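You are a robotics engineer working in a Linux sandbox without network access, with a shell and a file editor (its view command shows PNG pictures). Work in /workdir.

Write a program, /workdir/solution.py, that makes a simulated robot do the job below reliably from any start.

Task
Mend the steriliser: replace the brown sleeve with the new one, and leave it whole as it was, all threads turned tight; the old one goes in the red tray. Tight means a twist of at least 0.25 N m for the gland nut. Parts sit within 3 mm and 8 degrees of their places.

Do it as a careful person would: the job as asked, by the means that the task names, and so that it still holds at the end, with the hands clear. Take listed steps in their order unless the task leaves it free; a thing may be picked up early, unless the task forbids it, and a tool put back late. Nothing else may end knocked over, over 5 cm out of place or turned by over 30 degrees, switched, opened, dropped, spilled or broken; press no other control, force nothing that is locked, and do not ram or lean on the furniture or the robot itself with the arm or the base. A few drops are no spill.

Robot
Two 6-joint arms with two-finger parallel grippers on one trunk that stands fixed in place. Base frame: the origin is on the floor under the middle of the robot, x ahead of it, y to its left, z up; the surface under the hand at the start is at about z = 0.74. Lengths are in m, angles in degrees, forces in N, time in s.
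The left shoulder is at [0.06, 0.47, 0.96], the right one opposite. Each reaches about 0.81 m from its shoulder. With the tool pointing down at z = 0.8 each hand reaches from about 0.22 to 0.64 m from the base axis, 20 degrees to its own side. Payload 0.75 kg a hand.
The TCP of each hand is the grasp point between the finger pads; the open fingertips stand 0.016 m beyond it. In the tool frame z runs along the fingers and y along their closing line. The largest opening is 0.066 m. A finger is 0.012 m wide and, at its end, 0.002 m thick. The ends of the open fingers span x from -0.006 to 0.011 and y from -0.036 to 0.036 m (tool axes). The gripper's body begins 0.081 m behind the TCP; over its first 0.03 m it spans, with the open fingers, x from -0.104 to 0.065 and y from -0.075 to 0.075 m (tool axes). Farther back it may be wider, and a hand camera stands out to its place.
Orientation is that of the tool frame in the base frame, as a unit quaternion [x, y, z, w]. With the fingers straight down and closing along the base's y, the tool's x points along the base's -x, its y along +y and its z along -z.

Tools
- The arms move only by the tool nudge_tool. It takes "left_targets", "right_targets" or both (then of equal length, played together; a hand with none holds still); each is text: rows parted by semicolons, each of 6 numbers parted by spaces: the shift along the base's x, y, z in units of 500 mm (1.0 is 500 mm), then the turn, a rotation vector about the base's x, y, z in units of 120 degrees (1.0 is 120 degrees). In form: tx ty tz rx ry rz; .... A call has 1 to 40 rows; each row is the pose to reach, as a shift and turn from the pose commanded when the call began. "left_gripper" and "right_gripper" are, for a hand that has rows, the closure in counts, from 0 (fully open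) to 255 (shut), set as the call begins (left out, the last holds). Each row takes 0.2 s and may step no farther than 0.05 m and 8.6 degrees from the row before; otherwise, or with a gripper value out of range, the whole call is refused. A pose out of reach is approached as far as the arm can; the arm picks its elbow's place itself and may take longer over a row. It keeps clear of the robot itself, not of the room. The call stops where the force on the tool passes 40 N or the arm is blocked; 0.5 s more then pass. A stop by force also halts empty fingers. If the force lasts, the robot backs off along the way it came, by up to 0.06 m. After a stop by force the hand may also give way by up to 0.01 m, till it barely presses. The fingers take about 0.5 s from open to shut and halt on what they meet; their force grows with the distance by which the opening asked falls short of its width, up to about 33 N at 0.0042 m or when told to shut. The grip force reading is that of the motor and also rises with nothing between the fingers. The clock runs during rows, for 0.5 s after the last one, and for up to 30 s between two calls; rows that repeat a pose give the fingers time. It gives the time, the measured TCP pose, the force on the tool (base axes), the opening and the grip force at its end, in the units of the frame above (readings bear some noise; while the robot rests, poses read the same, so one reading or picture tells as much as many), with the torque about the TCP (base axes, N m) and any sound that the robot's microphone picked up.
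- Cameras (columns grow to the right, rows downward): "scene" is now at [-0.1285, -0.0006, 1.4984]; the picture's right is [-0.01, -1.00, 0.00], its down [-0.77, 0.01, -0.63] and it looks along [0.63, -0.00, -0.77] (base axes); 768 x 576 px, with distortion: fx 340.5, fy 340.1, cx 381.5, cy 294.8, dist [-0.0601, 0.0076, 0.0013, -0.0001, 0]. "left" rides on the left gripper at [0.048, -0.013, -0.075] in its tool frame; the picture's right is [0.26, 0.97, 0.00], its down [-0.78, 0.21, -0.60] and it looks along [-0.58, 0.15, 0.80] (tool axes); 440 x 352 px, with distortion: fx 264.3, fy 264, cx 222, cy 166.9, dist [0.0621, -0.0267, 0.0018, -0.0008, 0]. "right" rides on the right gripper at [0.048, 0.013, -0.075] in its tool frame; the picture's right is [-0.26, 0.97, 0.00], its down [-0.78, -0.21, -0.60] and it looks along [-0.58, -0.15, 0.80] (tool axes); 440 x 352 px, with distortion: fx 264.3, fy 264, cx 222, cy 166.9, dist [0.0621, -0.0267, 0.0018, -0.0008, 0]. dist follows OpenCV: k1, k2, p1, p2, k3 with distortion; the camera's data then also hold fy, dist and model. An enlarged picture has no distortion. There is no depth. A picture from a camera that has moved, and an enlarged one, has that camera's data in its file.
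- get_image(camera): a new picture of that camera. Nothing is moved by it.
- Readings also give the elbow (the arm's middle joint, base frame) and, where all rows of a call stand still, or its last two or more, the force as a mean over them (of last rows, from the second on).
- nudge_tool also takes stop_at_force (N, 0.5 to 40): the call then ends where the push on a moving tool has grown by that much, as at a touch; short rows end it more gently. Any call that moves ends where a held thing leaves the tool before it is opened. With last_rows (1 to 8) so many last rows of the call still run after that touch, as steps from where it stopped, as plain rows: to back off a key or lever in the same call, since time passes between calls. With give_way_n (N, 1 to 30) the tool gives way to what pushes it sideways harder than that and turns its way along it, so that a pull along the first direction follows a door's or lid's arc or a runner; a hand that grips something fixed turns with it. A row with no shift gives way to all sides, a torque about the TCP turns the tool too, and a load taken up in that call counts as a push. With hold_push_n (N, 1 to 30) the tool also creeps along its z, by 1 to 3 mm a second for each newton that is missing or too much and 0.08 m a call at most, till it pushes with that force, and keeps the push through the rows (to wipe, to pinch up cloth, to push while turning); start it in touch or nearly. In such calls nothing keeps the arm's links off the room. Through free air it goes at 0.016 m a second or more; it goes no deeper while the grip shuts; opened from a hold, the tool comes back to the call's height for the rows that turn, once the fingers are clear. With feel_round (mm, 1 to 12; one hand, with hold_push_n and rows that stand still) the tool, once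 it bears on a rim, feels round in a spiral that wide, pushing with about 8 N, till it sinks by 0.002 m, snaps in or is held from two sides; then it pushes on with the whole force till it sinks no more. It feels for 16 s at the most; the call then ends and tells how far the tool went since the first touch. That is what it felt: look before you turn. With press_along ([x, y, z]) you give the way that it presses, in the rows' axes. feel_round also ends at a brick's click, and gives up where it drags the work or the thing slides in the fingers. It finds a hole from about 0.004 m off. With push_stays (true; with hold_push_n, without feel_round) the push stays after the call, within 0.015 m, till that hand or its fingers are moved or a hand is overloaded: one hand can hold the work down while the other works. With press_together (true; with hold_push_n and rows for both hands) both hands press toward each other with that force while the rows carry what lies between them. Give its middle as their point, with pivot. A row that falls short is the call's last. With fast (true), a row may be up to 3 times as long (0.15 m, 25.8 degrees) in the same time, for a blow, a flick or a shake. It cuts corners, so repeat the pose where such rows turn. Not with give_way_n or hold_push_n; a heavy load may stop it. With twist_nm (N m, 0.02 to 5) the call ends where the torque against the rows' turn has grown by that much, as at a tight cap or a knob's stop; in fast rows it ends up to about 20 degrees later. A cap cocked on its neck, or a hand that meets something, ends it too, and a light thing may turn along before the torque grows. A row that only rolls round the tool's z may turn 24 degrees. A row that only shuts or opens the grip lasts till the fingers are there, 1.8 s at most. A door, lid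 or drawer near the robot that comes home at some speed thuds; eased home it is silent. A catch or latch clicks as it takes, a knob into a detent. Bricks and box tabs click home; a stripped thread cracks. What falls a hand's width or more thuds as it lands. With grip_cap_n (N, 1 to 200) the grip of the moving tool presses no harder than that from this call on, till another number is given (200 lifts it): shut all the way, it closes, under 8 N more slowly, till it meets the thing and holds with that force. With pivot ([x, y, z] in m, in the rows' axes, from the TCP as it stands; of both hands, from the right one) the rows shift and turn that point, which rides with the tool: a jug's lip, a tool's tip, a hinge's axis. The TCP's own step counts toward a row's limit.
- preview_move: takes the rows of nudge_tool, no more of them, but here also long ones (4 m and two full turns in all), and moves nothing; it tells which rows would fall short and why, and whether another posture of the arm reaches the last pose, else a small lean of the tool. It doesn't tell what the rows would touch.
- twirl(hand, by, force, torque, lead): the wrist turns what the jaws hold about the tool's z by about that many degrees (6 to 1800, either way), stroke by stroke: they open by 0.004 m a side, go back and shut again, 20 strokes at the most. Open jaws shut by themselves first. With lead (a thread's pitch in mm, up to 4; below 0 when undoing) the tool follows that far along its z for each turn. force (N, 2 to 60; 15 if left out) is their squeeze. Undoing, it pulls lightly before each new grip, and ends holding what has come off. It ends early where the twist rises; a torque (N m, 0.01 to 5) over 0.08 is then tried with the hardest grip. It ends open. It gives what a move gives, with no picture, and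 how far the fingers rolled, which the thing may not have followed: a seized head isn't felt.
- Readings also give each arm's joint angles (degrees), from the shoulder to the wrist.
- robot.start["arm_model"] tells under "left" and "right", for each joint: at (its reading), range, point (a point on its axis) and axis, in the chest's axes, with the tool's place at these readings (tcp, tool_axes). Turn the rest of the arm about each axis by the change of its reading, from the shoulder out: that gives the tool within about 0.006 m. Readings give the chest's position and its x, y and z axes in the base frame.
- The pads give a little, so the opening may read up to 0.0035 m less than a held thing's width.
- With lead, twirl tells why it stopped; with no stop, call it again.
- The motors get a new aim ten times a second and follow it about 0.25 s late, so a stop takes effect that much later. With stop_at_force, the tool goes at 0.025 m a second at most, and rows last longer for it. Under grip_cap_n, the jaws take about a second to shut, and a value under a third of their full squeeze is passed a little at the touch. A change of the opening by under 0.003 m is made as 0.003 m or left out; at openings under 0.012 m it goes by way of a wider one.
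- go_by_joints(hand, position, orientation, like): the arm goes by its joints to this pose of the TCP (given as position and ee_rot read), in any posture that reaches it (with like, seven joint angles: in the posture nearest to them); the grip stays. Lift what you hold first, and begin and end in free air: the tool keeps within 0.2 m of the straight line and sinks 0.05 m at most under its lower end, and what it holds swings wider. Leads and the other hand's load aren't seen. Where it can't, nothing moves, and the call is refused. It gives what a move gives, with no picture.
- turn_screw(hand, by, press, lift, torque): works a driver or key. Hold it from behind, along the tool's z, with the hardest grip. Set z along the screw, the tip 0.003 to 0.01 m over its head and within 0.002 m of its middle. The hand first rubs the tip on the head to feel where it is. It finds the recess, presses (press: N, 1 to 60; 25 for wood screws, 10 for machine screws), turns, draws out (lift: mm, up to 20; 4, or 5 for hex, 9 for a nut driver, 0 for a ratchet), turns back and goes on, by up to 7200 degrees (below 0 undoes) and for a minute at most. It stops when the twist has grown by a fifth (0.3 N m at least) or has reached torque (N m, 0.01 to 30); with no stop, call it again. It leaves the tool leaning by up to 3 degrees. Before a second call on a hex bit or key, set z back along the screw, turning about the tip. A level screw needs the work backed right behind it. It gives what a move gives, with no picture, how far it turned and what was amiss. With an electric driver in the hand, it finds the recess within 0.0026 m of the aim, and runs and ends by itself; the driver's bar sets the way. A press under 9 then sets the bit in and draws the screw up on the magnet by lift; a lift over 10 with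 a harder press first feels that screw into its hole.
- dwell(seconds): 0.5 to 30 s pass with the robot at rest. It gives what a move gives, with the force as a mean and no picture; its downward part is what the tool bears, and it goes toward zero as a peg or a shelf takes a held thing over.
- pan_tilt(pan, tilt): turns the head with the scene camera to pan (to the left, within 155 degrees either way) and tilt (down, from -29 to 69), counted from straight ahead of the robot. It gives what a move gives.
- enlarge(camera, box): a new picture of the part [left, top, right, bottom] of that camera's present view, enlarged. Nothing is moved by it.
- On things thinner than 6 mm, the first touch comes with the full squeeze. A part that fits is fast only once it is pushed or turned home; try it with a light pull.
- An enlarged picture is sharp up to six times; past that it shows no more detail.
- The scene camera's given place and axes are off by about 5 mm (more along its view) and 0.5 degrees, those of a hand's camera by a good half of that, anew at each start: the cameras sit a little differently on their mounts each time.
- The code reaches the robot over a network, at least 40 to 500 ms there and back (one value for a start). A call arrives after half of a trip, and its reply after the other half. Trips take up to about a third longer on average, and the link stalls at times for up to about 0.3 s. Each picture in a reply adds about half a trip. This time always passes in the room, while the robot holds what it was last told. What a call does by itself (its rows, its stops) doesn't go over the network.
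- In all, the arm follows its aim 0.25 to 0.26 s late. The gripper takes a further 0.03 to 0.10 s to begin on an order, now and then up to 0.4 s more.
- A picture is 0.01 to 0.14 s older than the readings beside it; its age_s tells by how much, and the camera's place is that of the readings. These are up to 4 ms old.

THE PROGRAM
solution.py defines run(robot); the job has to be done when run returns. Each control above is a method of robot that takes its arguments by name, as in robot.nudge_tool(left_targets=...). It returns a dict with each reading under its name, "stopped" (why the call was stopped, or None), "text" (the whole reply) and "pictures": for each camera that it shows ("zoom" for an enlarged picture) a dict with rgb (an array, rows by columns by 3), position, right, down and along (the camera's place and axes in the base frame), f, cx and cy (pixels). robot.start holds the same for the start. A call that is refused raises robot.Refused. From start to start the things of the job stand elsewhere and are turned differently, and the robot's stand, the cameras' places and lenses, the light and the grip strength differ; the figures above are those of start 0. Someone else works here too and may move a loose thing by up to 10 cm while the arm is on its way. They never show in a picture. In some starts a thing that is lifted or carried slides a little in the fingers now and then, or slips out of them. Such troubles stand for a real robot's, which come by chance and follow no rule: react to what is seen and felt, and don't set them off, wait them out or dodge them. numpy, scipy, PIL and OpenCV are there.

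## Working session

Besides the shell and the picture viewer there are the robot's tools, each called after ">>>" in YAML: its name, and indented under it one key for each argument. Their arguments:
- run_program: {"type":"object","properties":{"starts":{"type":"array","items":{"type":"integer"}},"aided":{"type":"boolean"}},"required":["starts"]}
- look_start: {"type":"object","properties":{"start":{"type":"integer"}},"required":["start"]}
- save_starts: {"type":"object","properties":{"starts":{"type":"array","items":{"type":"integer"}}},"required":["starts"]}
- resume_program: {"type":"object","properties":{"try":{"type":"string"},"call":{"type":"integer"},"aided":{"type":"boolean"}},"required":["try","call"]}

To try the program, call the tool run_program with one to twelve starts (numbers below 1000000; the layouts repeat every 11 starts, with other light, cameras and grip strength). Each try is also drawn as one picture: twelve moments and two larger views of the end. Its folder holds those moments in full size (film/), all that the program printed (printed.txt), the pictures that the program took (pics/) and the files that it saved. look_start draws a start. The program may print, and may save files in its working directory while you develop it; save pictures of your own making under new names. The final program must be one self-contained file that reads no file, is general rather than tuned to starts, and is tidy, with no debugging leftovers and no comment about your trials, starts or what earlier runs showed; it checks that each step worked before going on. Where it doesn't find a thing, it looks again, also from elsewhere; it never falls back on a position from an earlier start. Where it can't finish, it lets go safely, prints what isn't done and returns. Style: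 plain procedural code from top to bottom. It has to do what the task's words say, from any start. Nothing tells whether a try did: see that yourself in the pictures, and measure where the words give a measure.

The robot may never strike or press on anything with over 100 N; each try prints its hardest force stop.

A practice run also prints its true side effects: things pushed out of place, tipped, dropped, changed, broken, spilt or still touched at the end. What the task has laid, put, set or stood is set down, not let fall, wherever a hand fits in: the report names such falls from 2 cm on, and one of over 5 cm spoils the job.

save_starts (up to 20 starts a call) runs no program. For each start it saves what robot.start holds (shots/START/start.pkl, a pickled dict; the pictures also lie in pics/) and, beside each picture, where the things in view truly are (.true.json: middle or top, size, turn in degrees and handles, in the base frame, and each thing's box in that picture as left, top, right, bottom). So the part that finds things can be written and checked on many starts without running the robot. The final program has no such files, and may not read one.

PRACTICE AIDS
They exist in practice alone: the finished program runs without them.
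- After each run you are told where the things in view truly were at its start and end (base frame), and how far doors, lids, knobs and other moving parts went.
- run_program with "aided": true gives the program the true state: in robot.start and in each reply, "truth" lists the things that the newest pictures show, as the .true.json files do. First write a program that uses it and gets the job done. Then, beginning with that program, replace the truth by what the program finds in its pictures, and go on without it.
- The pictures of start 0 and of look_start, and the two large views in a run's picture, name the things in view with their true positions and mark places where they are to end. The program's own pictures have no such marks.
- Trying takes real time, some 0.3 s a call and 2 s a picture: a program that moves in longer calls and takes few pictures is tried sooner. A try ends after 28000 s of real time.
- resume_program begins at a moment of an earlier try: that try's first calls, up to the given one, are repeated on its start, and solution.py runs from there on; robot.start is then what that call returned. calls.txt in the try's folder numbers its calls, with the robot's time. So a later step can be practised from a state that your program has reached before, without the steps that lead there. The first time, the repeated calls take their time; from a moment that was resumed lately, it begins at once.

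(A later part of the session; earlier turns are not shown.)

```bash
cd /workdir && cat src/p4_motion.py src/p5_survey.py
```

```text
# -------------------------------------------------------------------- motion
# The joints stick until their aim leads them by some slack. The program keeps
# count of each arm's aim and learns the slack from where the arm comes to rest.

def act(control, **arguments):
    reply = getattr(S["robot"], control)(**arguments)
    take_reading(reply)
    acted(control, arguments, reply)  #dbg
    return reply


def opening(hand):
    return S["reading"][hand + "_opening"]


def force(hand):
    return S["board"][:3, :3] @ np.array(S["reading"][hand + "_ft_force"])


def row_text(steps):
    return ";".join(" ".join("%.6f" % v for v in np.r_[s[:3] / 0.5, np.degrees(s[3:]) / 120]) for s in steps)


def anchor(hand, q=None):
    """Go by the joints to posture q, or stay; the aim is known again afterwards."""
    arm = S[hand]
    arm["aim"] = (joints(hand) if q is None else q) + arm["sag"]
    T = chain(hand, arm["aim"])[0]
    return act("go_by_joints", hand=hand, position=T[:3, 3].tolist(),
               orientation=Rotation.from_matrix(T[:3, :3]).as_quat().tolist(),
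               like=np.insert(np.degrees(arm["aim"]), 2, 0).tolist())


def send(hand, aims, **options):
    """Play joint aims as rows."""
    arm = S[hand]
    aims = [arm["aim"]] + list(aims)
    dense = [chain(hand, aims[0])[0]]
    for a, b in zip(aims, aims[1:]):
        g = gap(dense[-1], chain(hand, b)[0])
        if np.array_equal(a[:5], b[:5]):
            n = int(np.degrees(abs(b[5] - a[5])) / 23) + 1
        else:
            n = int(max(norm(g[:3]) / 0.045, np.degrees(norm(g[3:])) / 8)) + 1
        dense += [chain(hand, a + (b - a) * (i + 1) / n)[0] for i in range(n)]
    arm["aim"] = aims[-1]
    while len(dense) > 1:
        count = 1
        while count < min(40, len(dense) - 1) and norm(gap(dense[0], dense[count + 1])[3:]) < 2.75:
            count += 1
        steps = [gap(dense[0], T) for T in dense[1:count + 1]]
        reply = act("nudge_tool", **{hand + "_targets": row_text(steps)}, **options)
        if reply["stopped"] or "out of reach" in reply["text"]:
            anchor(hand)
            break
        dense = dense[count:]
    name = load(hand)
    if name and opening(hand) < GRIPS[name]["width"] / 2:
        mislay(name)
        raise Trouble("the %s slipped out of the fingers" % name)
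    return reply


def follow(hand, path, free=True, relax=True, **options):
    """Follow joint postures, leading each joint by its slack; the sag is learnt in free air."""
    arm = S[hand]
    slack, sag = arm["slack"], arm["sag"]
    lead, aims = np.clip(arm["aim"] - sag - path[0], -slack, slack), []
    for before, q in zip(path, path[1:]):
        lead = np.clip(lead + (q - before) * slack / np.radians(0.05), -slack, slack)
        if not aims:
            aims.append(path[0] + sag + lead)
        aims.append(q + sag + lead)
    if np.abs(path[-1] - path[-2]).max() > np.radians(2):
        aims.insert(-1, aims[-1] - 0.3 * (path[-1] - path[-2]))
    ease = np.array([0, 0.7, 0, 0, 0, 0]) * lead
    reply = send(hand, aims + [aims[-1]] + [aims[-1] - ease] * relax, **options)
    if free and not reply["stopped"]:
        far = np.abs(path[-1] - path[0]).max() > np.radians(10)
        miss = np.clip(path[-1] - joints(hand), -0.025, 0.025)
        arm["sag"] = sag + miss * (0.9 if far else 0.5)
        if not far and abs(lead[1]) == slack[1]:
            slack[1] = np.clip(slack[1] + 0.4 * miss[1] * np.sign(lead[1]), np.radians(0.5), np.radians(1.6))
    return reply


def straight_path(hand, start, target, step):
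    """Postures that take the tool from posture start straight to target, or None."""
    here = true_pose(hand, start)
    g = gap(here, target)
    n = int(max(norm(g[:3]) / step, np.degrees(norm(g[3:])) / (step * 200))) + 1
    path = [start]
    for i in range(n):
        path.append(solve(hand, between(here, target, (i + 1) / n), path[-1]))
        if path[-1] is None:
            return None
    return path


def glide(hand, target, step=0.02, **options):
    """Move the tool along a straight line, by step metres a row."""
    path = straight_path(hand, joints(hand), target, step)
    if path is None:
        raise Trouble("the %s arm cannot reach a pose that it needs" % hand)
    return follow(hand, path, **options)


def settle(hand, target, point=(0, 0, 0), within=0.0007, tries=4):
    """Correct what is left, till the given point of the tool is in its place."""
    for _ in range(tries):
        here = tool(hand)
        miss = carry(target, point) - carry(here, point)
        say("settle", hand, miss * 1000, gap(here, target)[3:] * 57.3, np.degrees(S[hand]["sag"]), np.degrees(S[hand]["slack"][1]))  #dbg
        if norm(miss * (1, 1, 0.5)) < within and norm(gap(here, target)[3:]) < np.radians(0.8):
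            break
        glide(hand, target)


def joint_path(hand, start, end):
    g = gap(true_pose(hand, start), true_pose(hand, end))
    n = int(max(norm(g[:3]) / 0.03, np.degrees(np.abs(end - start).max()) / 6)) + 1
    return [start + (end - start) * i / n for i in range(n + 1)]


def fingers(hand, width, squeeze=200):
    """Open the fingers to this width; a width of 0 shuts them with that squeeze."""
    counts = int(np.clip(255 * (1 - width / 0.066), 0, 255))
    rows = row_text([np.zeros(6)] * (7 if width == 0 else 3))
    return act("nudge_tool", **{hand + "_targets": rows, hand + "_gripper": counts}, grip_cap_n=squeeze)


def roll(hand, angle, **options):
    """Turn the last joint alone to this angle."""
    aim = S[hand]["aim"].copy()
    aim[5] = np.radians(angle)
    return send(hand, [aim], **options)


def strain(q):
    """How awkward a posture is: near full stretch, a straight wrist or a joint's end."""
    if q is None or q[2] < np.radians(20) or q[4] < np.radians(18):
        return np.inf
    q = np.degrees(q)
    over = np.array([42 - q[2], 38 - q[4], q[4] - 105, abs(q[3]) - 135, abs(q[5]) - 135]).clip(0) / 12
    return float(over @ over + (q[3] / 100) ** 2 + (q[5] / 150) ** 2)


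def eased(hand, T, q, most=20, point=None):
    """The posture near q for pose T, leant about the point as little as the arm's reach allows."""
    point = T[:3, 3] if point is None else point
    axis = np.cross(unit((point - shoulder(hand)) * (1, 1, 0)), UP)
    for lean in range(0, most + 1, 4):
        found = solve(hand, pose(point, rot(axis * np.radians(lean))) @ pose(-point) @ T, q)
        if strain(found) < np.inf and (found[2] > np.radians(26) or lean + 4 > most):
            return found
    return None


def room_along(hand, path):
    """The room that the hand and its load have at each posture of a path."""
    points, name, rooms = obstacles(hands=[other(hand)]), load(hand), []
    for q in path:
        T = true_pose(hand, q)
        rooms.append(hand_room(T, round(opening(hand), 3), points))
        if name:
            P = T @ S["things"][name][1]
            rooms[-1] = min(rooms[-1], part_room(name, P, points), (ends(name, P)[:, 2] - ground(ends(name, P))).min())
    return np.array(rooms)


def travel(hand, goal):
    """Go to a posture by the lowest way that keeps clear of all known things."""
    start, ways = joints(hand), []
    if np.abs(goal - start).max() < np.radians(3):
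        return
    heights = (0, 0.04, 0.08, 0.13, 0.18, 0.24)
    above = [[eased(hand, raised(true_pose(hand, q), h), q, 32) if h else q for h in heights] for q in (start, goal)]
    for i, j in sorted(product(range(len(heights)), repeat=2), key=sum):
        stops = [start, above[0][i], above[1][j], goal]
        if any(q is None for q in stops):
            continue
        legs = [joint_path(hand, a, b) for a, b in zip(stops, stops[1:]) if a is not b]
        probes = [a + (b - a) * k / 3 for leg in legs for a, b in zip(leg, leg[1:]) for k in range(3)] + [goal]
        rooms, places = room_along(hand, probes), np.array([true_pose(hand, q)[:2, 3] for q in probes])
        needs = [rooms[k] - 0.004 + 0.4 * np.linalg.norm(places - places[k], axis=1) for k in (0, -1)]
        ways.append(((rooms - np.minimum(np.minimum(*needs), 0.03)).min(), sum(legs, [])))
        if ways[-1][0] >= 0:
            break
    spare, path = max(ways, key=lambda way: way[0])
    say("travel", hand, len(ways), spare, len(path))  #dbg
    if spare < -0.02:
        raise Trouble("the %s arm has no clear way" % hand)
    if follow(hand, path)["stopped"]:
        raise Trouble("the %s arm was stopped on its way" % hand)


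def rest(hand):
    travel(hand, rest_posture(hand))


# ----------------------------------------- finding the work, calibrating the arms

def fixtures():
    return placed(at_rest())


def rest_posture(hand):
    side = 1 if hand == "left" else -1
    return posture(hand, S["board"] @ pose((0.27, 0.44 * side, 1.10), pointing(0, 20)))


def find_board():
    """Find the steriliser by its blue nut beside the red tray, and set the board frame."""
    S["things"] = {"board": (None, np.eye(4)), "chamber": ("board", np.eye(4))}
    for name in ("old sleeve", "nut", "lamp", "cover"):
        S["things"][name] = ("chamber", pose(UP * SEATS[name]))
    for pan, down in ((0, 48), (25, 48), (-25, 48), (0, 62), (0, 34)):
        act("pan_tilt", pan=pan, tilt=down)
        view, found = picture("scene"), []
        for red, _ in blobs(view, "red")[:2]:
            tray = at_height(view, red, 0.012)
            for blue, _ in blobs(view, "blue")[:8]:
                nut = at_height(view, blue, 0.145)
                nut = (nut + 0.014 * unit((nut - view["pose"][:3, 3]) * (1, 1, 0))) * (1, 1, 0)
                if abs(norm((tray - nut)[:2]) - norm(TRAY_OFFSET)) > 0.11:
                    continue
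                for yaw in (heading(tray - nut) - heading(TRAY_OFFSET), 0.0):
                    guess = pose(nut, rot(UP * np.radians(yaw)))
                    note("tray", "board", pose(carry(inv(guess), tray) * (1, 1, 0)))
                    T, share = fit(fixtures(), [view], guess, near(guess, (0.01, 0.01, 0.002), (0.2, 0.2, 3)),
                                   (0.02, 0.012, 0.008, 0.005))
                    found.append((share, T, frame("tray")))
        if found and max(f[0] for f in found) > 0.4:
            _, T, tray = max(found, key=lambda f: f[0])
            note("tray", "board", tray)
            level = pose(T[:3, 3], rot(UP * rotvec(T)))
            S["head"] = inv(view["pose"]) @ level @ inv(T) @ view["pose"]
            S["board"] = inv(level) @ S["board"]
            return
    raise Trouble("the steriliser was not found")


def aim_head():
    """Turn the head to the board and learn the scene camera's true pose."""
    middle = carry(inv(S["board"]), (0, 0, 0.12)) - S["lens", "scene"]["read"][:3, 3]
    act("pan_tilt", pan=heading(middle), tilt=float(np.degrees(np.arctan2(-middle[2], norm(middle[:2])))))
    picture("scene")
    views = [close_up("scene", [(-0.2, -0.26, 0), (-0.2, 0.26, 0), (0.12, 0, 0.19)]),
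             close_up("scene", [(-0.1, 0.2, 0), (-0.06, -0.07, 0), (0, 0, 0.19)])]
    for reaches in ((0.012, 0.008, 0.004, 0.002), (0.002, 0.001)):
        T, share = fit(fixtures(), views, np.eye(4), near(np.eye(4), 0.01, 0.7), reaches)
        for view in views + [S["lens", "scene"]]:
            view["pose"] = inv(T) @ view["pose"]
        S["head"] = inv(S["board"] @ views[0]["read"]) @ views[0]["pose"]
        find_tray(views[0])
    say("head", share, frame("tray")[:3, 3] * 1000)  #dbg
    if share < 0.4:
        raise Trouble("the work board could not be measured")


def find_tray(view):
    for red, _ in blobs(view, "red")[:1]:
        middle, old = at_height(view, red, 0.012) * (1, 1, 0), frame("tray")
        guess = old if norm(middle - old[:3, 3]) < 0.015 else pose(middle, old[:3, :3])
        T, share = fit([(SHAPES["tray"], np.eye(4))], [view], guess, near(guess, (0.02, 0.02, 1e-4), (0.01, 0.01, 15)),
                       (0.015, 0.008, 0.004, 0.002), placed(at_rest(["tray"])))
        if share > 0.4:
            note("tray", "board", T)
            return True
    return False


def search_turn(view, span):
    """Turn a hand camera's pose till the board's edges best meet the picture's."""
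    points, _, normals, _ = visible_edges(view, fixtures(), np.eye(4), [])
    every = max(len(points) // 300, 1)
    local, normals = carry(inv(view["pose"]), points[::every]), normals[::every]
    maps = edge_maps(view, 1.8)
    fine = np.radians(np.arange(-span, span + 0.1, 0.6))
    best = (-np.inf, None)
    for roll in np.radians(np.arange(-span, span + 0.1, 1.5)):
        turns = Rotation.from_rotvec([(a, b, roll) for a in fine for b in fine]).as_matrix()
        scores = edge_scores(view, maps, to_pixels(view, local @ turns), normals[None]).sum(1)
        best = max(best, (scores.max(), turns[scores.argmax()]), key=lambda b: b[0])
    view["pose"] = view["pose"] @ pose(R=best[1])


def camera_pose(hand, view, x):
    """Where the arm's errors x put the camera of this view."""
    bare = inv(chain(hand, view["joints"])[0]) @ view["read"]
    return small(x[12:]) @ S["board"] @ chain(hand, view["joints"] + x[:6])[0] @ bare @ small(x[6:12])


def sight(hand, view, span):
    """Learn from a hand camera's picture where the hand truly was."""
    arm = S[hand]
    view["pose"] = told_pose = camera_pose(hand, view, np.r_[arm["offsets"], arm["mount"], arm["stand"]])
    if span:
        search_turn(view, span)
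    eye = view["pose"][:3, 3]
    T, view["share"] = fit(fixtures(), [view], np.eye(4), lambda P: (carry(inv(P), eye) - eye) / 0.008,
                           (0.012, 0.008, 0.005, 0.003, 0.002) if span else (0.005, 0.003, 0.002))
    view["pose"] = inv(T) @ view["pose"]
    say("sight", hand, view["id"], view["share"], gap(told_pose, view["pose"]) * ([1000] * 3 + [57.3] * 3))  #dbg


def calibrate(hand, views):
    """Fit the joints' zero errors, the camera's seat and the arm's stand to the sightings."""
    arm = S[hand]
    mark = np.array([0, 0, 0.1])
    spread = np.r_[np.radians([3, 2, 2, 5, 3, 2]), [0.003] * 3, np.radians([0.3] * 3),
                   [0.008, 0.008, 0.008], np.radians([0.15, 0.15, 0.5])]

    def residuals(x):
        errors = [camera_pose(hand, view, x) @ inv(view["pose"]) for view in views]
        return np.concatenate([x / spread] + [np.r_[(carry(E, mark) - mark) / 0.0007, rotvec(E) / np.radians(0.2)]
                                              for E in errors])

    result = least_squares(residuals, np.r_[arm["offsets"], arm["mount"], arm["stand"]], loss="soft_l1",
                           f_scale=2, x_scale=0.01)
    arm["offsets"], arm["mount"], arm["stand"] = np.split(result.x, 3)
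    say("cal", hand, np.degrees(arm["offsets"]), arm["mount"] * ([1000] * 3 + [57.3] * 3), arm["stand"] * ([1000] * 3 + [57.3] * 3), "miss", np.linalg.norm(result.fun[18:].reshape(-1, 6), axis=1))  #dbg
    return np.linalg.norm(result.fun[18:].reshape(-1, 6), axis=1)


def survey(hand):
    """Look at the board from several postures to calibrate the arm."""
    side = 1 if hand == "left" else -1
    yaw, views = reach_heading(hand, (0, 0, 0)), []
    for back, height, turn, pitch, roll in (
            (0.21, 0.32, 0, 10, 0), (0.22, 0.28, -30 * side, 25, 0), (0.16, 0.27, 0, 25, 0),
            (0.20, 0.28, 35 * side, 25, 0), (0.13, 0.27, 0, 0, 0), (0.09, 0.27, 0, 15, 70), (0.09, 0.27, 0, 15, -70),
            (0.08, 0.28, 0, 45, -160)):
        way = rot(UP * np.radians(yaw + turn))[:, 0]
        for extra in np.arange(0, 0.2, 0.02):
            place = UP * height - back * way - extra * rot(UP * np.radians(yaw))[:, 0]
            q = posture(hand, pose(place, pointing(yaw + turn, pitch + 100 * extra, roll)))
            if q is not None and q[2] > np.radians(30) and q[4] > np.radians(20):
                follow(hand, joint_path(hand, joints(hand), q))
                known = [view for view in views if view["share"] > 0.45]
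                views.append(picture(hand))
                sight(hand, views[-1], 4.5 if known else 9)
                if views[-1]["share"] > 0.45:
                    calibrate(hand, known + views[-1:])
                break
    follow(hand, joint_path(hand, joints(hand), rest_posture(hand)))
    for view in views:
        sight(hand, view, 0)
    known = [view for view in views if view["share"] > 0.45]
    if len(known) < 4 or np.median(calibrate(hand, known)) > 4:
        raise Trouble("the %s arm could not be calibrated" % hand)


def get_ready(robot):
    S.clear()
    S.update(robot=robot, things={}, fast=set(), head=np.eye(4), board=pose((0, 0, -BOARD_HEIGHT)))
    read_arm_models(robot.start)
    for hand in HANDS:
        anchor(hand)
        follow(hand, joint_path(hand, joints(hand), rest_posture(hand)))
    find_board()
    aim_head()
    for hand in HANDS:
        survey(hand)
```

```bash
cd /workdir && cat src/p7_handle.py src/p8_job.py
```

```text
# ------------------------------------------------------------------- planning

BACK = 0.06     # the hand comes and goes along its fingers, from this far


def most_lean(name):
    """Short parts may lean a little while they are lifted off or lowered on."""
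    return 12 if SIZES[name][1] < 0.05 else 0


def places_for(name, where):
    """Poses at which a part may be left, each with a cost, the cheapest first."""
    if where == "chamber":
        return [(0, seat(name))]
    if where == "tray":
        lying = pose((-0.073, 0, TRAY_FLOOR + 0.0113), rot((0, np.radians(88), 0)))
        return [(0, spun(frame("tray"), turn) @ lying) for turn in (0, 180)]
    if name == "lamp":
        return [(0, IN_CUP)]
    points, places = obstacles(but=[name]), []
    for x, y in product((-0.125, -0.16), np.arange(-0.12, 0.21, 0.03)):
        P = pose((x, y, 0))
        room = part_room(name, P, points)
        if room > 0.025 and ground(P[:3, 3]) == 0:
            places.append((max(0.06 - room, 0) * 60 + abs(y) * 4, P))
    return sorted(places, key=lambda place: place[0])


def rise_for(name, P, points):
    """How far a part at P must rise to be free."""
    return next((h for h in np.arange(0.03, 0.22, 0.005) if part_room(name, raised(P, h), points) > 0.011), 0.22)


def best_stance(hand, name, places, grip):
    """The best way for a hand with this grip to take or leave a part at one of the places."""
    points, best = obstacles(but=[name]), dict(cost=np.inf)
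    for place_cost, place in places:
        if place_cost + 1 > best["cost"]:
            break
        rise = rise_for(name, place, points)
        for turn in range(0, 360, 10):
            P = spun(place, turn)
            T = P @ grip
            if abs(T[2, 1]) > 0.5 or T[2, 2] > 0.1:
                continue
            q = posture(hand, T)
            cost = place_cost + strain(q) + (T[2, 1] / 0.25) ** 2 + (max(T[0, 2] * -1, 0) / 0.2) ** 2
            if cost >= best["cost"]:
                continue
            room = min(hand_room(X, GRIPS[name]["open"], points)
                       for X in (T, backed(T, BACK / 2), backed(T, BACK), raised(T, rise / 2)))
            if room < 0.011:
                continue
            back = eased(hand, backed(T, BACK), q)
            high = eased(hand, raised(T, rise), q, most_lean(name), P[:3, 3] + UP * rise)
            cost += (strain(back) + strain(high)) / 2 + (max(0.03 - room, 0) / 0.01) ** 2
            if cost < best["cost"]:
                best = dict(cost=cost, hand=hand, grip=grip, place=P, rise=rise, back=back, high=high)
    return best


def plan(name, where):
    """The hand and grip with which a part is best taken and brought there, or None."""
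    held, P, places, best = GRIPS[name], frame(name), places_for(name, where), (np.inf, None)
    screwed = name == "nut" and "chamber" in (parent_of(name), where)
    for (rank, angle), flip, hand in product(enumerate(held["angles"]), (0, 180), HANDS):
        cost = 0.5 * rank + flip / 120 + ((90 - angle) / 12) ** 2 * (15 < tilt(P) < 75)
        if cost < best[0] and not (angle == 0 and flip or angle and screwed):
            grip = backed(pose(UP * held["height"], pointing(0, angle, flip)), held["depth"])
            take = best_stance(hand, name, [(0, P)], grip)
            if cost + take["cost"] < best[0]:
                cost += take["cost"] + best_stance(hand, name, places, grip)["cost"]
                if cost < best[0]:
                    best = (cost, take)
                    say("plan", name, where, hand, angle, flip, cost, take["cost"], np.degrees(take["high"]))  #dbg
    return best[1]


# ------------------------------------------------------------------- handling

def height(hand):
    return tool(hand)[2, 3]


def push(hand, distance):
    """Aim this far below where the hand is; upward if below 0."""
    return glide(hand, raised(tool(hand), -distance), step=0.003, free=False, relax=False)


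def ease_off(hand):
    glide(hand, raised(tool(hand), 0.0005), free=False)


def glide_to(hand, q, **options):
    if q is None:
        raise Trouble("the %s arm cannot reach a pose that it needs" % hand)
    if glide(hand, true_pose(hand, q), **options)["stopped"]:
        raise Trouble("the %s hand met something" % hand)


def spot(hand, name):
    """Where the hand's own camera sees the part that it is about to take."""
    fitted = parent_of(name) == "chamber"
    view = close_up(hand, carry(frame(name), along_axis(max(SIZES[name][1] - 0.06, -0.015), SIZES[name][1])), 0.025)
    if fitted:
        T, share = match("chamber", [view], 0.002, 0.15)
        T = T @ inv(frame("chamber")) @ frame(name)
    else:
        T, share = match(name, [view], (0.003, 0.003, 0.0015), 0.7)
    if share < 0.3:
        raise Trouble("the %s is not where it was" % name)
    return T


def shut_on(hand, name):
    fingers(hand, 0)
    if not -0.005 < opening(hand) - GRIPS[name]["width"] < 0.009:
        raise Trouble("the fingers missed the %s" % name)


def pick(name, stance):
    """Take a part and lift it free."""
    hand, grip, P = stance["hand"], stance["grip"], stance["place"]
    fingers(hand, GRIPS[name]["open"])
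    travel(hand, stance["back"])
    P = laid_along(P, spot(hand, name))
    glide_to(hand, eased(hand, backed(P @ grip, 0.025), joints(hand)), step=0.01)
    P = laid_along(P, spot(hand, name))
    glide_to(hand, solve(hand, P @ grip, joints(hand)), step=0.005)
    settle(hand, P @ grip, within=0.001, tries=3)
    if name == "nut" and parent_of(name) == "chamber":
        unscrew(hand, P)
        P = tool(hand) @ inv(grip)
    else:
        shut_on(hand, name)
        P = tool(hand) @ pose((0, -(inv(tool(hand)) @ P @ pose(UP * GRIPS[name]["height"]))[1, 3], 0)) @ inv(tool(hand)) @ P
    S["fast"].discard(name)
    note(name, hand, P)
    top = stance["place"][:3, 3] + UP * stance["rise"]
    lifted = raised(tool(hand), top[2] - P[2, 3])
    glide_to(hand, eased(hand, lifted, joints(hand), most_lean(name), top), step=0.008, free=False)


def check_hold(hand, cameras, shift=0.004, pivot=4.0):
    """Measure how the part sits in the fingers."""
    name, views = load(hand), []
    for camera in cameras:
        if camera == other(hand):
            sight_line = [carry(frame(name), UP * min(SIZES[name][1], 0.08)), carry(frame("chamber"), UP * 0.115)]
            views.append(register(close_up(camera, sight_line, 0.02)))
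        else:
            views.append(close_up(camera, ends(name), 0.025))
    about = backed(tool(hand), -GRIPS[name]["depth"])
    T, share = match(name, views, (shift, 0.002, shift), (0.8, pivot, 0.8), about)
    if share > 0.3:
        note(name, hand, T)
    return share > 0.3


def carrying_to(hand, P):
    """The tool pose that puts the hand's load at P, turned as it is."""
    name = load(hand)
    return laid_along(frame(name), P) @ inv(S["things"][name][1])


def line_up(hand, P, cameras):
    """Hold the load at P, by the pictures."""
    name = load(hand)
    seen = check_hold(hand, cameras)
    for _ in range(4):
        q = eased(hand, carrying_to(hand, P), joints(hand), most_lean(name), P[:3, 3])
        glide_to(hand, q, step=0.01)
        settle(hand, true_pose(hand, q), S["things"][name][1][:3, 3], tries=3)
        seen = check_hold(hand, cameras, 0.002, 1.5) or seen
        miss = gap(frame(name), laid_along(frame(name), P))
        say("line up", name, miss * ([1000] * 3 + [57.3] * 3))  #dbg
        if norm(miss[:2]) < 0.0012 and np.degrees(norm(miss[3:])) < 1.2 + most_lean(name):
            break
    return seen


def lower(hand, P):
    """Lower the load to P, feeling round if it catches. Tells whether it got there."""
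    target = carrying_to(hand, P)
    for radius in (0, 0.002, 0.003):
        far = height(hand) - target[2, 3] > 0.035
        if radius and not far:
            turns = np.radians(np.arange(0, 361, 45))
            around = [pose((radius * np.cos(a), radius * np.sin(a), -0.003)) @ target for a in turns]
            path = [solve(hand, T, joints(hand)) for T in around + [raised(target, -0.003)]]
            if all(q is not None for q in path):
                follow(hand, [joints(hand)] + path, free=False, relax=False)
        else:
            glide(hand, target, step=0.004, free=False, relax=False, **(dict(stop_at_force=20) if far else {}))
        say("lower", (height(hand) - target[2, 3]) * 1000)  #dbg
        if height(hand) - target[2, 3] < 0.004:
            return True
    return False


def let_go(hand, name, parent, P):
    ease_off(hand)
    note(name, parent, P)
    fingers(hand, GRIPS[name]["open"])


def put(hand, where):
    """Leave the hand's load in the chamber, in the tray or aside."""
    name = load(hand)
    check_hold(hand, ["scene", hand])
    stance = best_stance(hand, name, places_for(name, where), inv(S["things"][name][1]))
    if stance["cost"] == np.inf:
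        raise Trouble("there is no way to bring the %s to its place" % name)
    P, rise, cameras = stance["place"], stance["rise"], ["scene", hand]
    travel(hand, stance["high"])
    if where == "chamber":
        lowered = carry(raised(tool(hand), -rise), HAND_SKIN)
        if watch(other(hand), carry(frame("chamber"), UP * 0.17), [lowered]):
            cameras = ["scene", other(hand)]
    if where == "chamber" or name == "lamp":
        end = raised(P, {"nut": 0.006, "cover": 0.001}.get(name, 0))
        for _ in range(3):
            line_up(hand, raised(P, rise), cameras)
            if (rise < 0.05 or lower(hand, raised(P, rise - 0.028))) and lower(hand, end):
                break
            glide_to(hand, eased(hand, carrying_to(hand, raised(P, rise)), joints(hand), most_lean(name),
                                 P[:3, 3] + UP * rise), step=0.008, free=False)
        else:
            raise Trouble("the %s does not go in" % name)
    else:
        check_hold(hand, cameras)
        glide_to(hand, solve(hand, carrying_to(hand, raised(P, 0.012)), joints(hand)), step=0.01)
        settle(hand, carrying_to(hand, raised(P, 0.012)), within=0.002, tries=2)
        lower(hand, P)
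    if (name, where) == ("cover", "chamber"):
        press_cover(hand)
    else:
        push(hand, np.clip(frame(name)[2, 3] - P[2, 3], 0, 0.004) * (name != "nut") + 0.002)
    let_go(hand, name, "chamber" if where == "chamber" else "board", laid_along(frame(name), P))
    if (name, where) == ("nut", "chamber"):
        screw_on(hand)
    glide_to(hand, eased(hand, backed(tool(hand), BACK), joints(hand), 32), step=0.012)


def press_cover(hand):
    """Press the cover till it snaps home."""
    for depth in (0.012, 0.018, 0.024, 0.03, 0.038):
        reply = push(hand, depth)
        if "snap" in reply["text"] or "click" in reply["text"] or force(hand)[2] > 33:
            S["fast"].add("cover")
            return
        if reply["stopped"]:
            return


# ---------------------------------------------------------------- the gland nut

STROKE = 160        # the wrist turns from this angle on one side to the same on the other
PITCH = 0.002
THREAD = 0.006      # how far the nut travels on its thread


def twist(hand):
    return S["reading"][hand + "_torque"][2]


def grip_nut(hand, foot, angle):
    """Turn the open hand to this angle and take the nut whose foot is at that point."""
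    roll(hand, angle)
    held = GRIPS["nut"]
    target = laid_along(tool(hand), pose(foot + UP * (held["height"] + held["depth"]), pointing(0, 0)))
    settle(hand, target, within=0.001, tries=3)
    shut_on(hand, "nut")


def unscrew(hand, P):
    """Undo the nut stroke by stroke, drawing it up lightly, till a light pull frees it."""
    foot, top = P[:3, 3].copy(), P[2, 3] - frame("nut")[2, 3] + SEATS["nut"] + THREAD
    for _ in range(9):
        grip_nut(hand, foot, -STROKE)
        push(hand, -0.003)
        roll(hand, STROKE)
        foot[2] += PITCH * 2 * STROKE / 360
        if foot[2] > top:
            foot[2], before = top, height(hand)
            push(hand, -0.007)
            say("pull", (height(hand) - before) * 1000, force(hand))  #dbg
            if height(hand) - before + 0.00035 * force(hand)[2] > 0:
                return
        ease_off(hand)
        fingers(hand, GRIPS["nut"]["open"])
    raise Trouble("the nut does not come off")


def turn_slowly(hand, end):
    """Turn the last joint to this angle, or till the twist rises."""
    arm = S[hand]
    steps = np.linspace(arm["aim"][5], np.radians(end), int((np.degrees(arm["aim"][5]) - end) / 9) + 2)
    return send(hand, [np.r_[arm["aim"][:5], angle] for angle in steps[1:]], twist_nm=0.12)["stopped"]


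def screw_on(hand):
    """Run the nut down its thread and tighten it in small steps."""
    offset = (frame("nut")[:3, 3] - seat("nut")[:3, 3]) * (1, 1, 0)
    turned = 0.0
    for _ in range(8):
        foot = seat("nut")[:3, 3] + offset + UP * max(THREAD - PITCH * turned / 360, 0)
        grip_nut(hand, foot, STROKE)
        push(hand, 0.002)
        snug = turn_slowly(hand, -STROKE)
        turned += STROKE - np.degrees(joints(hand)[5])
        twists = [twist(hand)]
        if snug and turned > 700:
            while max(twists) < 0.36 and len(twists) < 16 and joints(hand)[5] > np.radians(-167):
                roll(hand, np.degrees(S[hand]["aim"][5]) - 3)
                twists.append(twist(hand))
        say("screw", turned, twists)  #dbg
        ease_off(hand)
        fingers(hand, GRIPS["nut"]["open"])
        if turned > 700 and max(twists) > 0.33:
            S["fast"].add("nut")
            return


# -------------------------------------------------------------------- the job

STEPS = [("cover", "aside", "take the cover off"),
         ("lamp", "aside", "take the lamp out"),
         ("nut", "aside", "undo the gland nut"),
         ("old sleeve", "tray", "lay the brown sleeve in the red tray"),
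         ("new sleeve", "chamber", "fit the new sleeve"),
         ("nut", "chamber", "tighten the gland nut"),
         ("lamp", "chamber", "put the lamp back"),
         ("cover", "chamber", "press the cover on")]


def arrived(name, where):
    if where == "chamber":
        home = parent_of(name) == "chamber" and norm(frame(name)[:3, 3] - seat(name)[:3, 3]) < 0.0025
        return home and (name in S["fast"] or name not in ("nut", "cover"))
    if where == "tray":
        return (np.abs(carry(inv(frame("tray")), ends(name))) < (0.1, 0.045, 0.03)).all()
    return parent_of(name) == "board"


def withdraw():
    """Take the empty hands out of the way."""
    for hand in HANDS:
        if not load(hand):
            if opening(hand) < 0.043 or S["reading"][hand + "_grip_force"] > 5:
                ease_off(hand)
                fingers(hand, 0.066)
            rest(hand)


def bring(name, where):
    """Bring a part to its place, and look till it is seen to be there."""
    for _ in range(7):
        try:
            withdraw()
            if parent_of(name) not in HANDS:
                locate_fixture("chamber")
                if where == "tray":
                    locate_fixture("tray")
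                locate(name)
                if arrived(name, where):
                    return
                stance, goal = plan(name, where), where
                if stance is None:
                    stance, goal = plan(name, "aside"), "aside"
                if stance is None:
                    raise Trouble("the %s cannot be reached" % name)
                pick(name, stance)
            put(parent_of(name), goal)
        except Trouble as trouble:
            print("Trying again:", trouble)
            say("TROUBLE", trouble)  #dbg
    raise Trouble("the %s did not get to its place" % name)


def run(robot):
    done = 0
    try:
        get_ready(robot)
        locate("new sleeve")
        for name, where, _ in STEPS:
            bring(name, where)
            done += 1
        print("The steriliser is mended.")
    except (Trouble, robot.Refused) as trouble:
        print("Stopped:", trouble)
        print("Not done:", "; ".join(step[2] for step in STEPS[done:]))
```

```bash
cd /workdir && cat src/p3_vision.py src/p6_find.py
```

```text
# -------------------------------------------------------------------- vision

def make_view(picture, camera):
    """A picture with its lens, its true pose and the hands that may block it."""
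    read = pose(picture["position"], squared_up(np.array([picture[k] for k in ("right", "down", "along")]).T))
    view = dict(camera=camera, rgb=picture["rgb"], read=read,
                focal=np.array([picture["f"], picture.get("fy", picture["f"])]),
                centre=np.array([picture["cx"], picture["cy"]]) - 0.5,
                dist=np.array(picture.get("dist", np.zeros(5)), float),
                hands=[(shape_of(hulls=finger_hulls(round(opening(h) - 0.002, 3)) + BODY_HULLS * (h != camera)), tool(h))
                       for h in HANDS])
    view["smooth"] = cv2.GaussianBlur(16 * np.sqrt(view["rgb"].astype(np.float32) + 4), (0, 0), 0.9)
    if camera == "scene":
        view["pose"] = S["board"] @ read @ S["head"]
    else:
        view["joints"] = joints(camera)
        view["eye"] = inv(S[camera]["read"]) @ read
        view["pose"] = tool(camera) @ view["eye"] @ small(S[camera]["mount"])
    keep(view)  #dbg
    return view


def picture(camera):
    reply = S["robot"].get_image(camera=camera)
    told(reply)  #dbg
    view = make_view(reply["pictures"][camera], camera)
    S["lens", camera] = view
    return view


def lens_now(camera):
    """The camera's whole field of view from where it is now."""
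    lens = dict(S["lens", camera], hands=[])
    if camera != "scene":
        lens["pose"] = tool(camera) @ lens["eye"] @ small(S[camera]["mount"])
    return lens


def close_up(camera, points, margin=0.02):
    """An enlarged picture that shows the given points."""
    lens = lens_now(camera)
    points = np.atleast_2d(points)
    pixels = project(lens, points)
    size = np.array(lens["rgb"].shape[1::-1])
    spare = margin * lens["focal"][0] / norm(points.mean(0) - lens["pose"][:3, 3])
    share = np.clip(((np.ptp(pixels, axis=0) + 2 * spare) / size).max(), 1 / 6, 0.95)
    half = share * size / 2
    middle = np.clip((pixels.min(0) + pixels.max(0)) / 2, half, size - half)
    reply = S["robot"].enlarge(camera=camera, box=[int(v) for v in np.r_[middle - half, middle + half]])
    told(reply)  #dbg
    return make_view(reply["pictures"]["zoom"], camera)


def to_pixels(view, local):
    depth = np.maximum(local[..., 2], 1e-3)
    x, y = local[..., 0] / depth, local[..., 1] / depth
    k1, k2, p1, p2, _ = view["dist"]
    r2 = np.minimum(x * x + y * y, 2.5)
    gain = 1 + k1 * r2 + k2 * r2 * r2
    bent = np.stack([x * gain + 2 * p1 * x * y + p2 * (r2 + 2 * x * x),
                     y * gain + 2 * p2 * x * y + p1 * (r2 + 2 * y * y)], -1)
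    return view["centre"] + view["focal"] * bent


def project(view, points):
    return to_pixels(view, carry(inv(view["pose"]), points))


def at_height(view, pixels, height):
    """The points at this height that the pixels show."""
    K = np.array([[view["focal"][0], 0, view["centre"][0]], [0, view["focal"][1], view["centre"][1]], [0, 0, 1]])
    xy = cv2.undistortPoints(np.array(pixels, float).reshape(-1, 1, 2), K, view["dist"])[:, 0]
    rays, eye = np.c_[xy, np.ones(len(xy))] @ view["pose"][:3, :3].T, view["pose"][:3, 3]
    points = eye + rays * ((height - eye[2]) / np.minimum(rays[:, 2], -0.01))[:, None]
    return points.reshape(np.shape(pixels)[:-1] + (3,))


def inside(view, pixels, border=3):
    return (pixels > border).all(-1) & (pixels < np.array(view["rgb"].shape[1::-1]) - 1 - border).all(-1)


def visible_edges(view, things, T, blockers):
    """Edge points of things (shape, pose) under the common pose T that this view shows."""
    eye = view["pose"][:3, 3]
    scale = view["focal"][0] / norm(eye - (T @ things[0][1])[:3, 3])
    things = [(shape, T @ P) for shape, P in things]
    points, tangents = [], []
    for i, (shape, P) in enumerate(things):
        p, t = edges(shape, carry(inv(P), eye), max(5 / scale, 0.0008))
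        p, t = carry(P, p), t @ P[:3, :3].T
        seen = inside(view, project(view, p))
        for solid, Q in things[:i] + things[i + 1:] + blockers + view["hands"]:
            seen &= ~hidden(carry(inv(Q), p), carry(inv(Q), eye), solid)
        points.append(p[seen])
        tangents.append(t[seen])
    points, tangents = np.vstack(points), np.vstack(tangents)
    pixels = project(view, points)
    along = unit(project(view, points + 2e-4 * tangents) - pixels)
    return points, pixels, np.c_[along[:, 1], -along[:, 0]], scale


def nearest_edges(view, pixels, normals, reach):
    """How far along each normal the likeliest edge lies, and how clear it is."""
    steps = np.arange(-np.ceil(2 * reach) - 1, np.ceil(2 * reach) + 2) / 2
    total = 0
    for side in (-2, 0, 2):
        at = (pixels + side * normals[:, ::-1] * (-1, 1))[:, None] + steps[None, :, None] * normals[:, None]
        total = total + cv2.remap(view["smooth"], at.astype(np.float32), None, cv2.INTER_LINEAR,
                                  borderMode=cv2.BORDER_REPLICATE)
    slope = np.sqrt((((total[:, 2:] - total[:, :-2]) / 3) ** 2).mean(2))
    peaks = np.where((slope[:, 1:-1] >= slope[:, :-2]) & (slope[:, 1:-1] >= slope[:, 2:]), slope[:, 1:-1], 0)
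    steps = steps[2:-2]
    best = np.argmax(np.sqrt(peaks) * np.exp(-(steps / reach) ** 2), 1)
    rows = np.arange(len(best))
    a, b, c = (slope[rows, best + k] for k in range(3))
    fine = np.clip(0.5 * (a - c) / np.minimum(a - 2 * b + c, -1e-6), -1, 1)
    return steps[best] + fine / 2, np.clip((peaks[rows, best] - 0.8) / 3, 0, 1)


def fit(things, views, T, prior, reaches, blockers=()):
    """Move pose T till the things' edges lie on those in the views.

    prior(T) gives residuals for what else is known; reaches are the search
    widths in metres. Returns the pose and the share of edges that were found.
    """
    share = 0.0
    for reach in reaches:
        matches = []
        for view in views:
            points, pixels, normals, scale = visible_edges(view, things, T, list(blockers))
            if len(points) > 5:
                width = float(np.clip(reach * scale, 2.5, 40))
                shift, weight = nearest_edges(view, pixels, normals, width)
                matches.append((view, carry(inv(T), points), pixels + shift[:, None] * normals,
                                normals, weight, max(width / 5, 0.6), max(1.0, 0.0004 * scale)))
        if not matches:
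            return T, 0.0

        def misses(P):
            return [((project(m[0], carry(P, m[1])) - m[2]) * m[3]).sum(1) for m in matches]

        def residuals(x):
            P = T @ small(x)
            parts = [m[4] * np.sign(r) * np.sqrt(np.log1p((r / m[5]) ** 2)) for m, r in zip(matches, misses(P))]
            return np.concatenate(parts + [prior(P)])

        T = T @ small(least_squares(residuals, np.zeros(6), x_scale=[1e-3] * 3 + [1e-2] * 3, max_nfev=15).x)
        share = np.concatenate([(np.abs(r) < m[6]) * m[4] for m, r in zip(matches, misses(T))]).mean()
    drawn(things, views, T, blockers, share)  #dbg
    return T, float(share)


def near(P, shift, degrees, about=None):
    """A prior: the pose lies about so far from P, counted in the frame about."""
    about = pose(P[:3, 3]) if about is None else about
    spread = np.r_[np.broadcast_to(shift, 3), np.radians(np.broadcast_to(degrees, 3))]
    before, after = inv(about), inv(P) @ about
    return lambda T: gap(np.eye(4), before @ T @ after) / spread


def edge_maps(view, blur):
    """Edge strength in eight directions, above that of the surroundings."""
    dx, dy = (cv2.Sobel(view["smooth"], -1, a, b) / 8 for a, b in ((1, 0), (0, 1)))
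    maps = []
    for angle in np.arange(8) * np.pi / 8:
        strength = np.minimum(np.sqrt(((dx * np.cos(angle) + dy * np.sin(angle)) ** 2).mean(2)), 6).astype(np.float32)
        maps.append(cv2.GaussianBlur(strength, (0, 0), blur) - cv2.GaussianBlur(strength, (0, 0), 5 * blur))
    return np.array(maps)


def edge_scores(view, maps, pixels, normals):
    bins = np.round(np.arctan2(normals[..., 1], normals[..., 0]) * 8 / np.pi).astype(int) % 8
    ok = inside(view, pixels)
    at = np.round(pixels * ok[..., None]).astype(int)
    return maps[bins, at[..., 1], at[..., 0]] * ok


def blobs(view, colour):
    """Middles and areas of the red or blue patches in a view, largest first."""
    rgb = cv2.GaussianBlur(view["rgb"], (0, 0), 1.0).astype(float)
    cast = np.median(rgb.reshape(-1, 3), axis=0) + 1
    r, g, b = np.moveaxis(rgb * cast.mean() / cast, -1, 0)
    mask = (r > 1.9 * np.maximum(g, b) + 8) if colour == "red" else (b > 1.6 * r + 8) & (b > 1.15 * g)
    _, _, stats, middles = cv2.connectedComponentsWithStats(mask.astype(np.uint8))
    order = 1 + np.argsort(-stats[1:, 4])
    return [(middles[i], stats[i, 4]) for i in order if stats[i, 4] > 8]


# ------------------------------------------------------------- finding the parts
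# Marks tell a part from its surroundings: weights on the logarithms of red, green
# and blue, points that stand out by them, and the step to either side of those.

def along_axis(low, high):
    return np.outer(np.linspace(low, high, 8), UP)


RING_MARK = ((-0.7, -0.7, -0.7), np.array([(0.0135 * np.cos(a), 0.0135 * np.sin(a), 0.128)
                                           for a in np.linspace(-1, 1, 7)]), (0.002, 0, -0.007))
MARKS = {
    "new sleeve": [RING_MARK, ((-8, 0, 8), along_axis(0.01, 0.105), (0, 0.015, 0))],
    "old sleeve": [RING_MARK, ((2, 0, -4), along_axis(0.01, 0.105), (0, 0.015, 0))],
    "lamp": [((0, 0, 4), along_axis(0.06, 0.12), (0, 0.011, 0))],
    "nut": [((-1, 0, 1), along_axis(0.002, 0.012) + (0.018, 0, 0), (0, 0.03, 0))],
    "cover": [((-0.5, -0.5, -0.5), along_axis(0.005, 0.03), (0, 0.027, 0))],
}
WORK_AREA = np.array([(-0.26, -0.34), (0.24, 0.36)])


def resting_poses(name, guesses, eye):
    """Poses of a part on the surface from rows of x, y (of its first mark), tilt and heading."""
    x, y, lean, way = guesses.T
    axis = np.c_[np.sin(lean) * np.cos(way), np.sin(lean) * np.sin(way), np.cos(lean)]
    foot = np.c_[x, y, 0 * x] - axis * MARKS[name][0][1][:, 2].mean()
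    foot[:, 2] = ground(foot) + 0.85 * SIZES[name][0] * np.sin(lean)
    side = unit(np.cross(axis, eye - foot))
    poses = np.tile(np.eye(4), (len(x), 1, 1))
    poses[:, :3] = np.stack([np.cross(side, axis), side, axis, foot], -1)
    return poses


def pixels_of(view, poses, points):
    local = (inv(view["pose"]) @ poses)[:, :3].astype(np.float32)
    return to_pixels(view, np.c_[points, np.ones(len(points))].astype(np.float32) @ local.transpose(0, 2, 1))


def mark_maps(view, name):
    logs = np.log(cv2.GaussianBlur(view["rgb"].astype(np.float32), (0, 0), 1.0) + 8)
    return [logs @ np.array(weights, np.float32) for weights, _, _ in MARKS[name]]


def mark_scores(view, name, maps, poses):
    """How well each pose's marks show, from 0 to 1."""
    scores = []
    for values, (_, points, step) in zip(maps, MARKS[name]):
        pixels = [pixels_of(view, poses, points + k * np.array(step)) for k in (0, 1, -1)]
        at = [np.round(p * inside(view, p)[..., None]).astype(int) for p in pixels]
        middle, a, b = (values[p[..., 1], p[..., 0]] for p in at)
        scores.append((np.clip(middle - np.maximum(a, b), 0, 1) * inside(view, pixels[0])).mean(1))
    return np.mean(scores, 0) / 2 + np.min(scores, 0) / 2


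def candidates(view, name):
    """The likeliest poses of a part that stands, leans or lies anywhere in the view."""
    random, eye = np.random.default_rng(0), view["pose"][:3, 3]
    maps, outlines = mark_maps(view, name), edge_maps(view, 1.5)
    points, tangents = edges(SHAPES[name], np.array([0.5, 0, 0.5]), 0.006)

    def scores(guesses):
        poses = resting_poses(name, guesses, eye)
        pixels = pixels_of(view, poses, points)
        along = pixels_of(view, poses, points + 0.002 * tangents) - pixels
        outline = edge_scores(view, outlines, pixels, along[..., ::-1] * (1, -1)).clip(-0.2, 1).mean(1)
        within = ((guesses[:, :2] > WORK_AREA[0]) & (guesses[:, :2] < WORK_AREA[1])).all(1)
        return (mark_scores(view, name, maps, poses) + outline) * within

    marks, step = MARKS[name][0][1:]
    width = int(1.5 * norm(step) * view["focal"][0] / norm(eye)) | 1
    odds = cv2.morphologyEx(maps[0], cv2.MORPH_TOPHAT, np.ones((width, width))).clip(0, 1).astype(float) ** 3
    count = 120000
    rows, columns = np.unravel_index(random.choice(odds.size, count, p=odds.ravel() / odds.sum()), odds.shape)
    lean = np.radians(random.uniform(-30, 150, count).clip(0, 90)) * (SIZES[name][1] > 0.1)
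    spots = at_height(view, np.c_[columns, rows], marks[:, 2].mean() * np.cos(lean) + 0.012 * np.sin(lean))
    spots -= unit((eye - spots) * (1, 1, 0)) * (marks[:, 0].mean() * np.cos(lean))[:, None]
    guesses = np.c_[spots[:, :2], lean, random.uniform(0, 2 * np.pi, count)]
    guesses = guesses[np.argsort(-mark_scores(view, name, maps, resting_poses(name, guesses, eye)))[:20000]]
    for kept, spread in ((120, 1.0), (60, 0.7), (30, 0.4), (15, 0.25), (4, 0)):
        guesses = guesses[np.argsort(-scores(guesses))]
        cells = np.round(np.c_[guesses[:, :2] / 0.025, guesses[:, 2] / 0.5])
        best = guesses[np.sort(np.unique(cells, axis=0, return_index=True)[1])[:kept]]
        guesses = np.repeat(best, 6000 // kept, 0)
        noise = spread * random.normal(0, (0.004, 0.004, 0.1, 0.1), guesses.shape)
        noise[:, 2] *= guesses[:, 2] % (np.pi / 2) > 0
        guesses = np.vstack([best, guesses + noise])
        guesses[:, 2] = guesses[:, 2].clip(0, np.pi / 2)
    say("cand", name, scores(best), best * (1000, 1000, 57.3, 57.3))  #dbg
    return resting_poses(name, best, eye)


def middle_of(name):
    return frame(name) @ pose(UP * SIZES[name][1] / 2)


def match(name, views, shift, degrees, about=None):
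    """Where a thing fits the views best, about so far from where it is believed to be.

    Returns that pose and the share of the thing's edges that show there.
    """
    P, things = frame(name), placed(family(name), name)
    blockers = placed([thing for thing in S["things"] if thing not in family(name)])
    about = pose(middle_of(name)[:3, 3]) if about is None else about
    spread = np.r_[np.broadcast_to(shift, 3), np.radians(np.broadcast_to(degrees, 3))]
    looks = []
    for view in views:
        points, _, normals, scale = visible_edges(view, things, P, blockers)
        every = len(points) // 200 + 1
        if len(points) > 5:
            maps = edge_maps(view, max(1.5, scale * (0.0006 + spread[:3].max() / 25)))
            looks.append((view, maps, carry(inv(about), points[::every]), normals[None, ::every]))
    if not looks:
        return P, 0.0
    random, best = np.random.default_rng(0), np.zeros((1, 6))
    for share, count in ((1, 8000), (0.3, 3000), (0.1, 1500)):
        x = np.vstack([best, best[random.integers(len(best), size=count)] + share * random.normal(0, spread, (count, 6))])
        poses = np.tile(np.eye(4), (len(x), 1, 1))
        poses[:, :3] = np.dstack([Rotation.from_rotvec(x[:, 3:]).as_matrix(), x[:, :3]])
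        scores = sum(edge_scores(view, maps, pixels_of(view, about @ poses, points), normals).mean(1)
                     for view, maps, points, normals in looks)
        best = x[np.argsort(-scores * np.exp(-0.01 * ((x / spread) ** 2).sum(1)))[:20]]
    start = about @ small(best[0]) @ inv(about) @ P
    T, share = fit(things, views, start, near(P, shift, degrees, about), (0.003, 0.002, 0.0012), blockers)
    say("match", name, [view["id"] for view in views], round(share, 2), "moved", gap(P, T) * ([1000] * 3 + [57.3] * 3), err(name, T))  #dbg
    return T, share


def shows(name, view, P):
    """How well a part's marks show at pose P, from 0 to 1."""
    to_eye = carry(inv(P), view["pose"][:3, 3])
    return float(mark_scores(view, name, mark_maps(view, name), spun(P, heading(to_eye))[None])[0])


def register(view):
    """Correct a hand camera's pose by the chamber in its picture."""
    T, share = match("chamber", [view], 0.002, 0.15)
    if share > 0.3:
        view["pose"] = frame("chamber") @ inv(T) @ view["pose"]
    return view


def watch(hand, point, keep_off=()):
    """Bring a hand's camera to where it sees the point from the side."""
    points, options = np.vstack([obstacles(hands=[other(hand)])] + list(keep_off)), []
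    solids = placed(at_rest(["new sleeve"])) + [(shape_of(hulls=BODY_HULLS + finger_hulls(0.04)), tool(other(hand)))]
    for turn, pitch, distance in product(range(30, 151, 15), (35, 20, 5), (0.27, 0.34)):
        T = pose(point, pointing(turn if hand == "right" else -turn, pitch))
        T = T @ pose((0.6 * distance - 0.048, 0, 0.075 - 0.8 * distance))
        q, eye = posture(hand, T), carry(T, (0.048, 0, -0.075))
        if strain(q) < np.inf and T[2, 3] > 0.12 and hand_room(T, 0.066, points) > 0.035:
            front = point + 0.04 * unit(eye - point) + np.array([(0, 0, 0), (0, 0, 0.02), (0, 0, -0.02)])
            blocked = np.any([hidden(carry(inv(P), front), carry(inv(P), eye), shape) for shape, P in solids], 0)
            options.append((strain(q) + 3 * blocked.sum() + ((turn - 85) / 25) ** 2 + (35 - pitch) / 15 + 10 * distance, q))
    if options:
        travel(hand, min(options, key=lambda option: option[0])[1])
    return bool(options)


def confirm(name, views, loose=False):
    """Check that a part at rest is where it is believed to be, and sharpen that."""
    if parent_of(name) == "chamber":
        T, share = match(name, views, (0.0005, 0.0005, 0.004), 0.5)
    elif loose:
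        T, share = match(name, views, (0.008, 0.008, 0.005), 6)
    else:
        T, share = match(name, views, (0.004, 0.004, 0.001), 2.5)
    marks = max(shows(name, view, T) for view in views)
    say("confirm", name, share, marks)  #dbg
    found = share > 0.35 and (marks > 0.15 or parent_of(name) == "chamber")
    if found:
        note(name, parent_of(name), T)
    return found


def search(name):
    """Look all over the work area for a part, from the head and then from the hands."""
    for camera, point in (("scene", 0), ("left", (0.03, 0.1, 0.05)), ("right", (0.03, -0.08, 0.05)),
                          ("left", (-0.1, 0.2, 0.05)), ("right", (-0.1, -0.2, 0.05)), ("scene", 0)):
        S["things"].pop(name, None)
        for hand in HANDS:
            rest(hand)
        if camera != "scene" and not look_down(camera, point):
            continue
        view = close_up(camera, box(*WORK_AREA.T, (0.03,))) if camera == "scene" else picture(camera)
        tried = []
        for P in candidates(view, name):
            if any(norm(ends(name, P)[1] - top) < 0.015 for top in tried):
                continue
            tried.append(ends(name, P)[1])
            note(name, "board", P)
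            views = [close_up(camera, ends(name), 0.03)]
            if not confirm(name, views, loose=True):
                continue
            hand = "left" if P[1, 3] > -0.06 else "right"
            if camera != "scene":
                views.append(close_up("scene", ends(name), 0.03))
            elif look_down(hand, middle_of(name)[:3, 3]):
                views.append(close_up(hand, ends(name), 0.03))
            if confirm(name, views, loose=True) and min(shows(name, v, frame(name)) for v in views[:1]) > 0.15:
                return
            rest(hand)
    S["things"].pop(name, None)
    raise Trouble("the %s was not found" % name)


def look_down(hand, point):
    """Bring a hand's camera to see the point from above and from its own side."""
    for turn, pitch in product((70, 50, 90, 30), (15, 30)):
        T = pose(point, pointing(turn if hand == "right" else -turn, pitch)) @ pose((0.15, 0, -0.2))
        q = posture(hand, raised(T, max(0.26 - T[2, 3], 0)))
        if strain(q) < 4:
            travel(hand, q)
            return True
    return False


def locate_fixture(name):
    """Measure the chamber or the tray, which may have been pushed elsewhere."""
    for shift in (0.003, 0.05, 0.08):
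        if shift > 0.01:
            for hand in HANDS:
                rest(hand)
            T, share = match(name, [close_up("scene", ends(name), 0.22)], (shift, shift, 1e-4), (0.01, 0.01, 10))
            if share < 0.3:
                continue
            note(name, "board", T)
        corners = carry(frame(name), SKINS[name])
        T, share = match(name, [close_up("scene", np.vstack([corners, ends(name)]), 0.01)], (0.003, 0.003, 1e-4), (0.01, 0.01, 3))
        if share > 0.4:
            note(name, "board", T)
            return
    raise Trouble("the %s was not found" % name)


def locate(name):
    """Find a part, where it was last or else anywhere."""
    if name not in S["things"] or not confirm(name, [close_up("scene", ends(name), 0.025)]):
        search(name)
```

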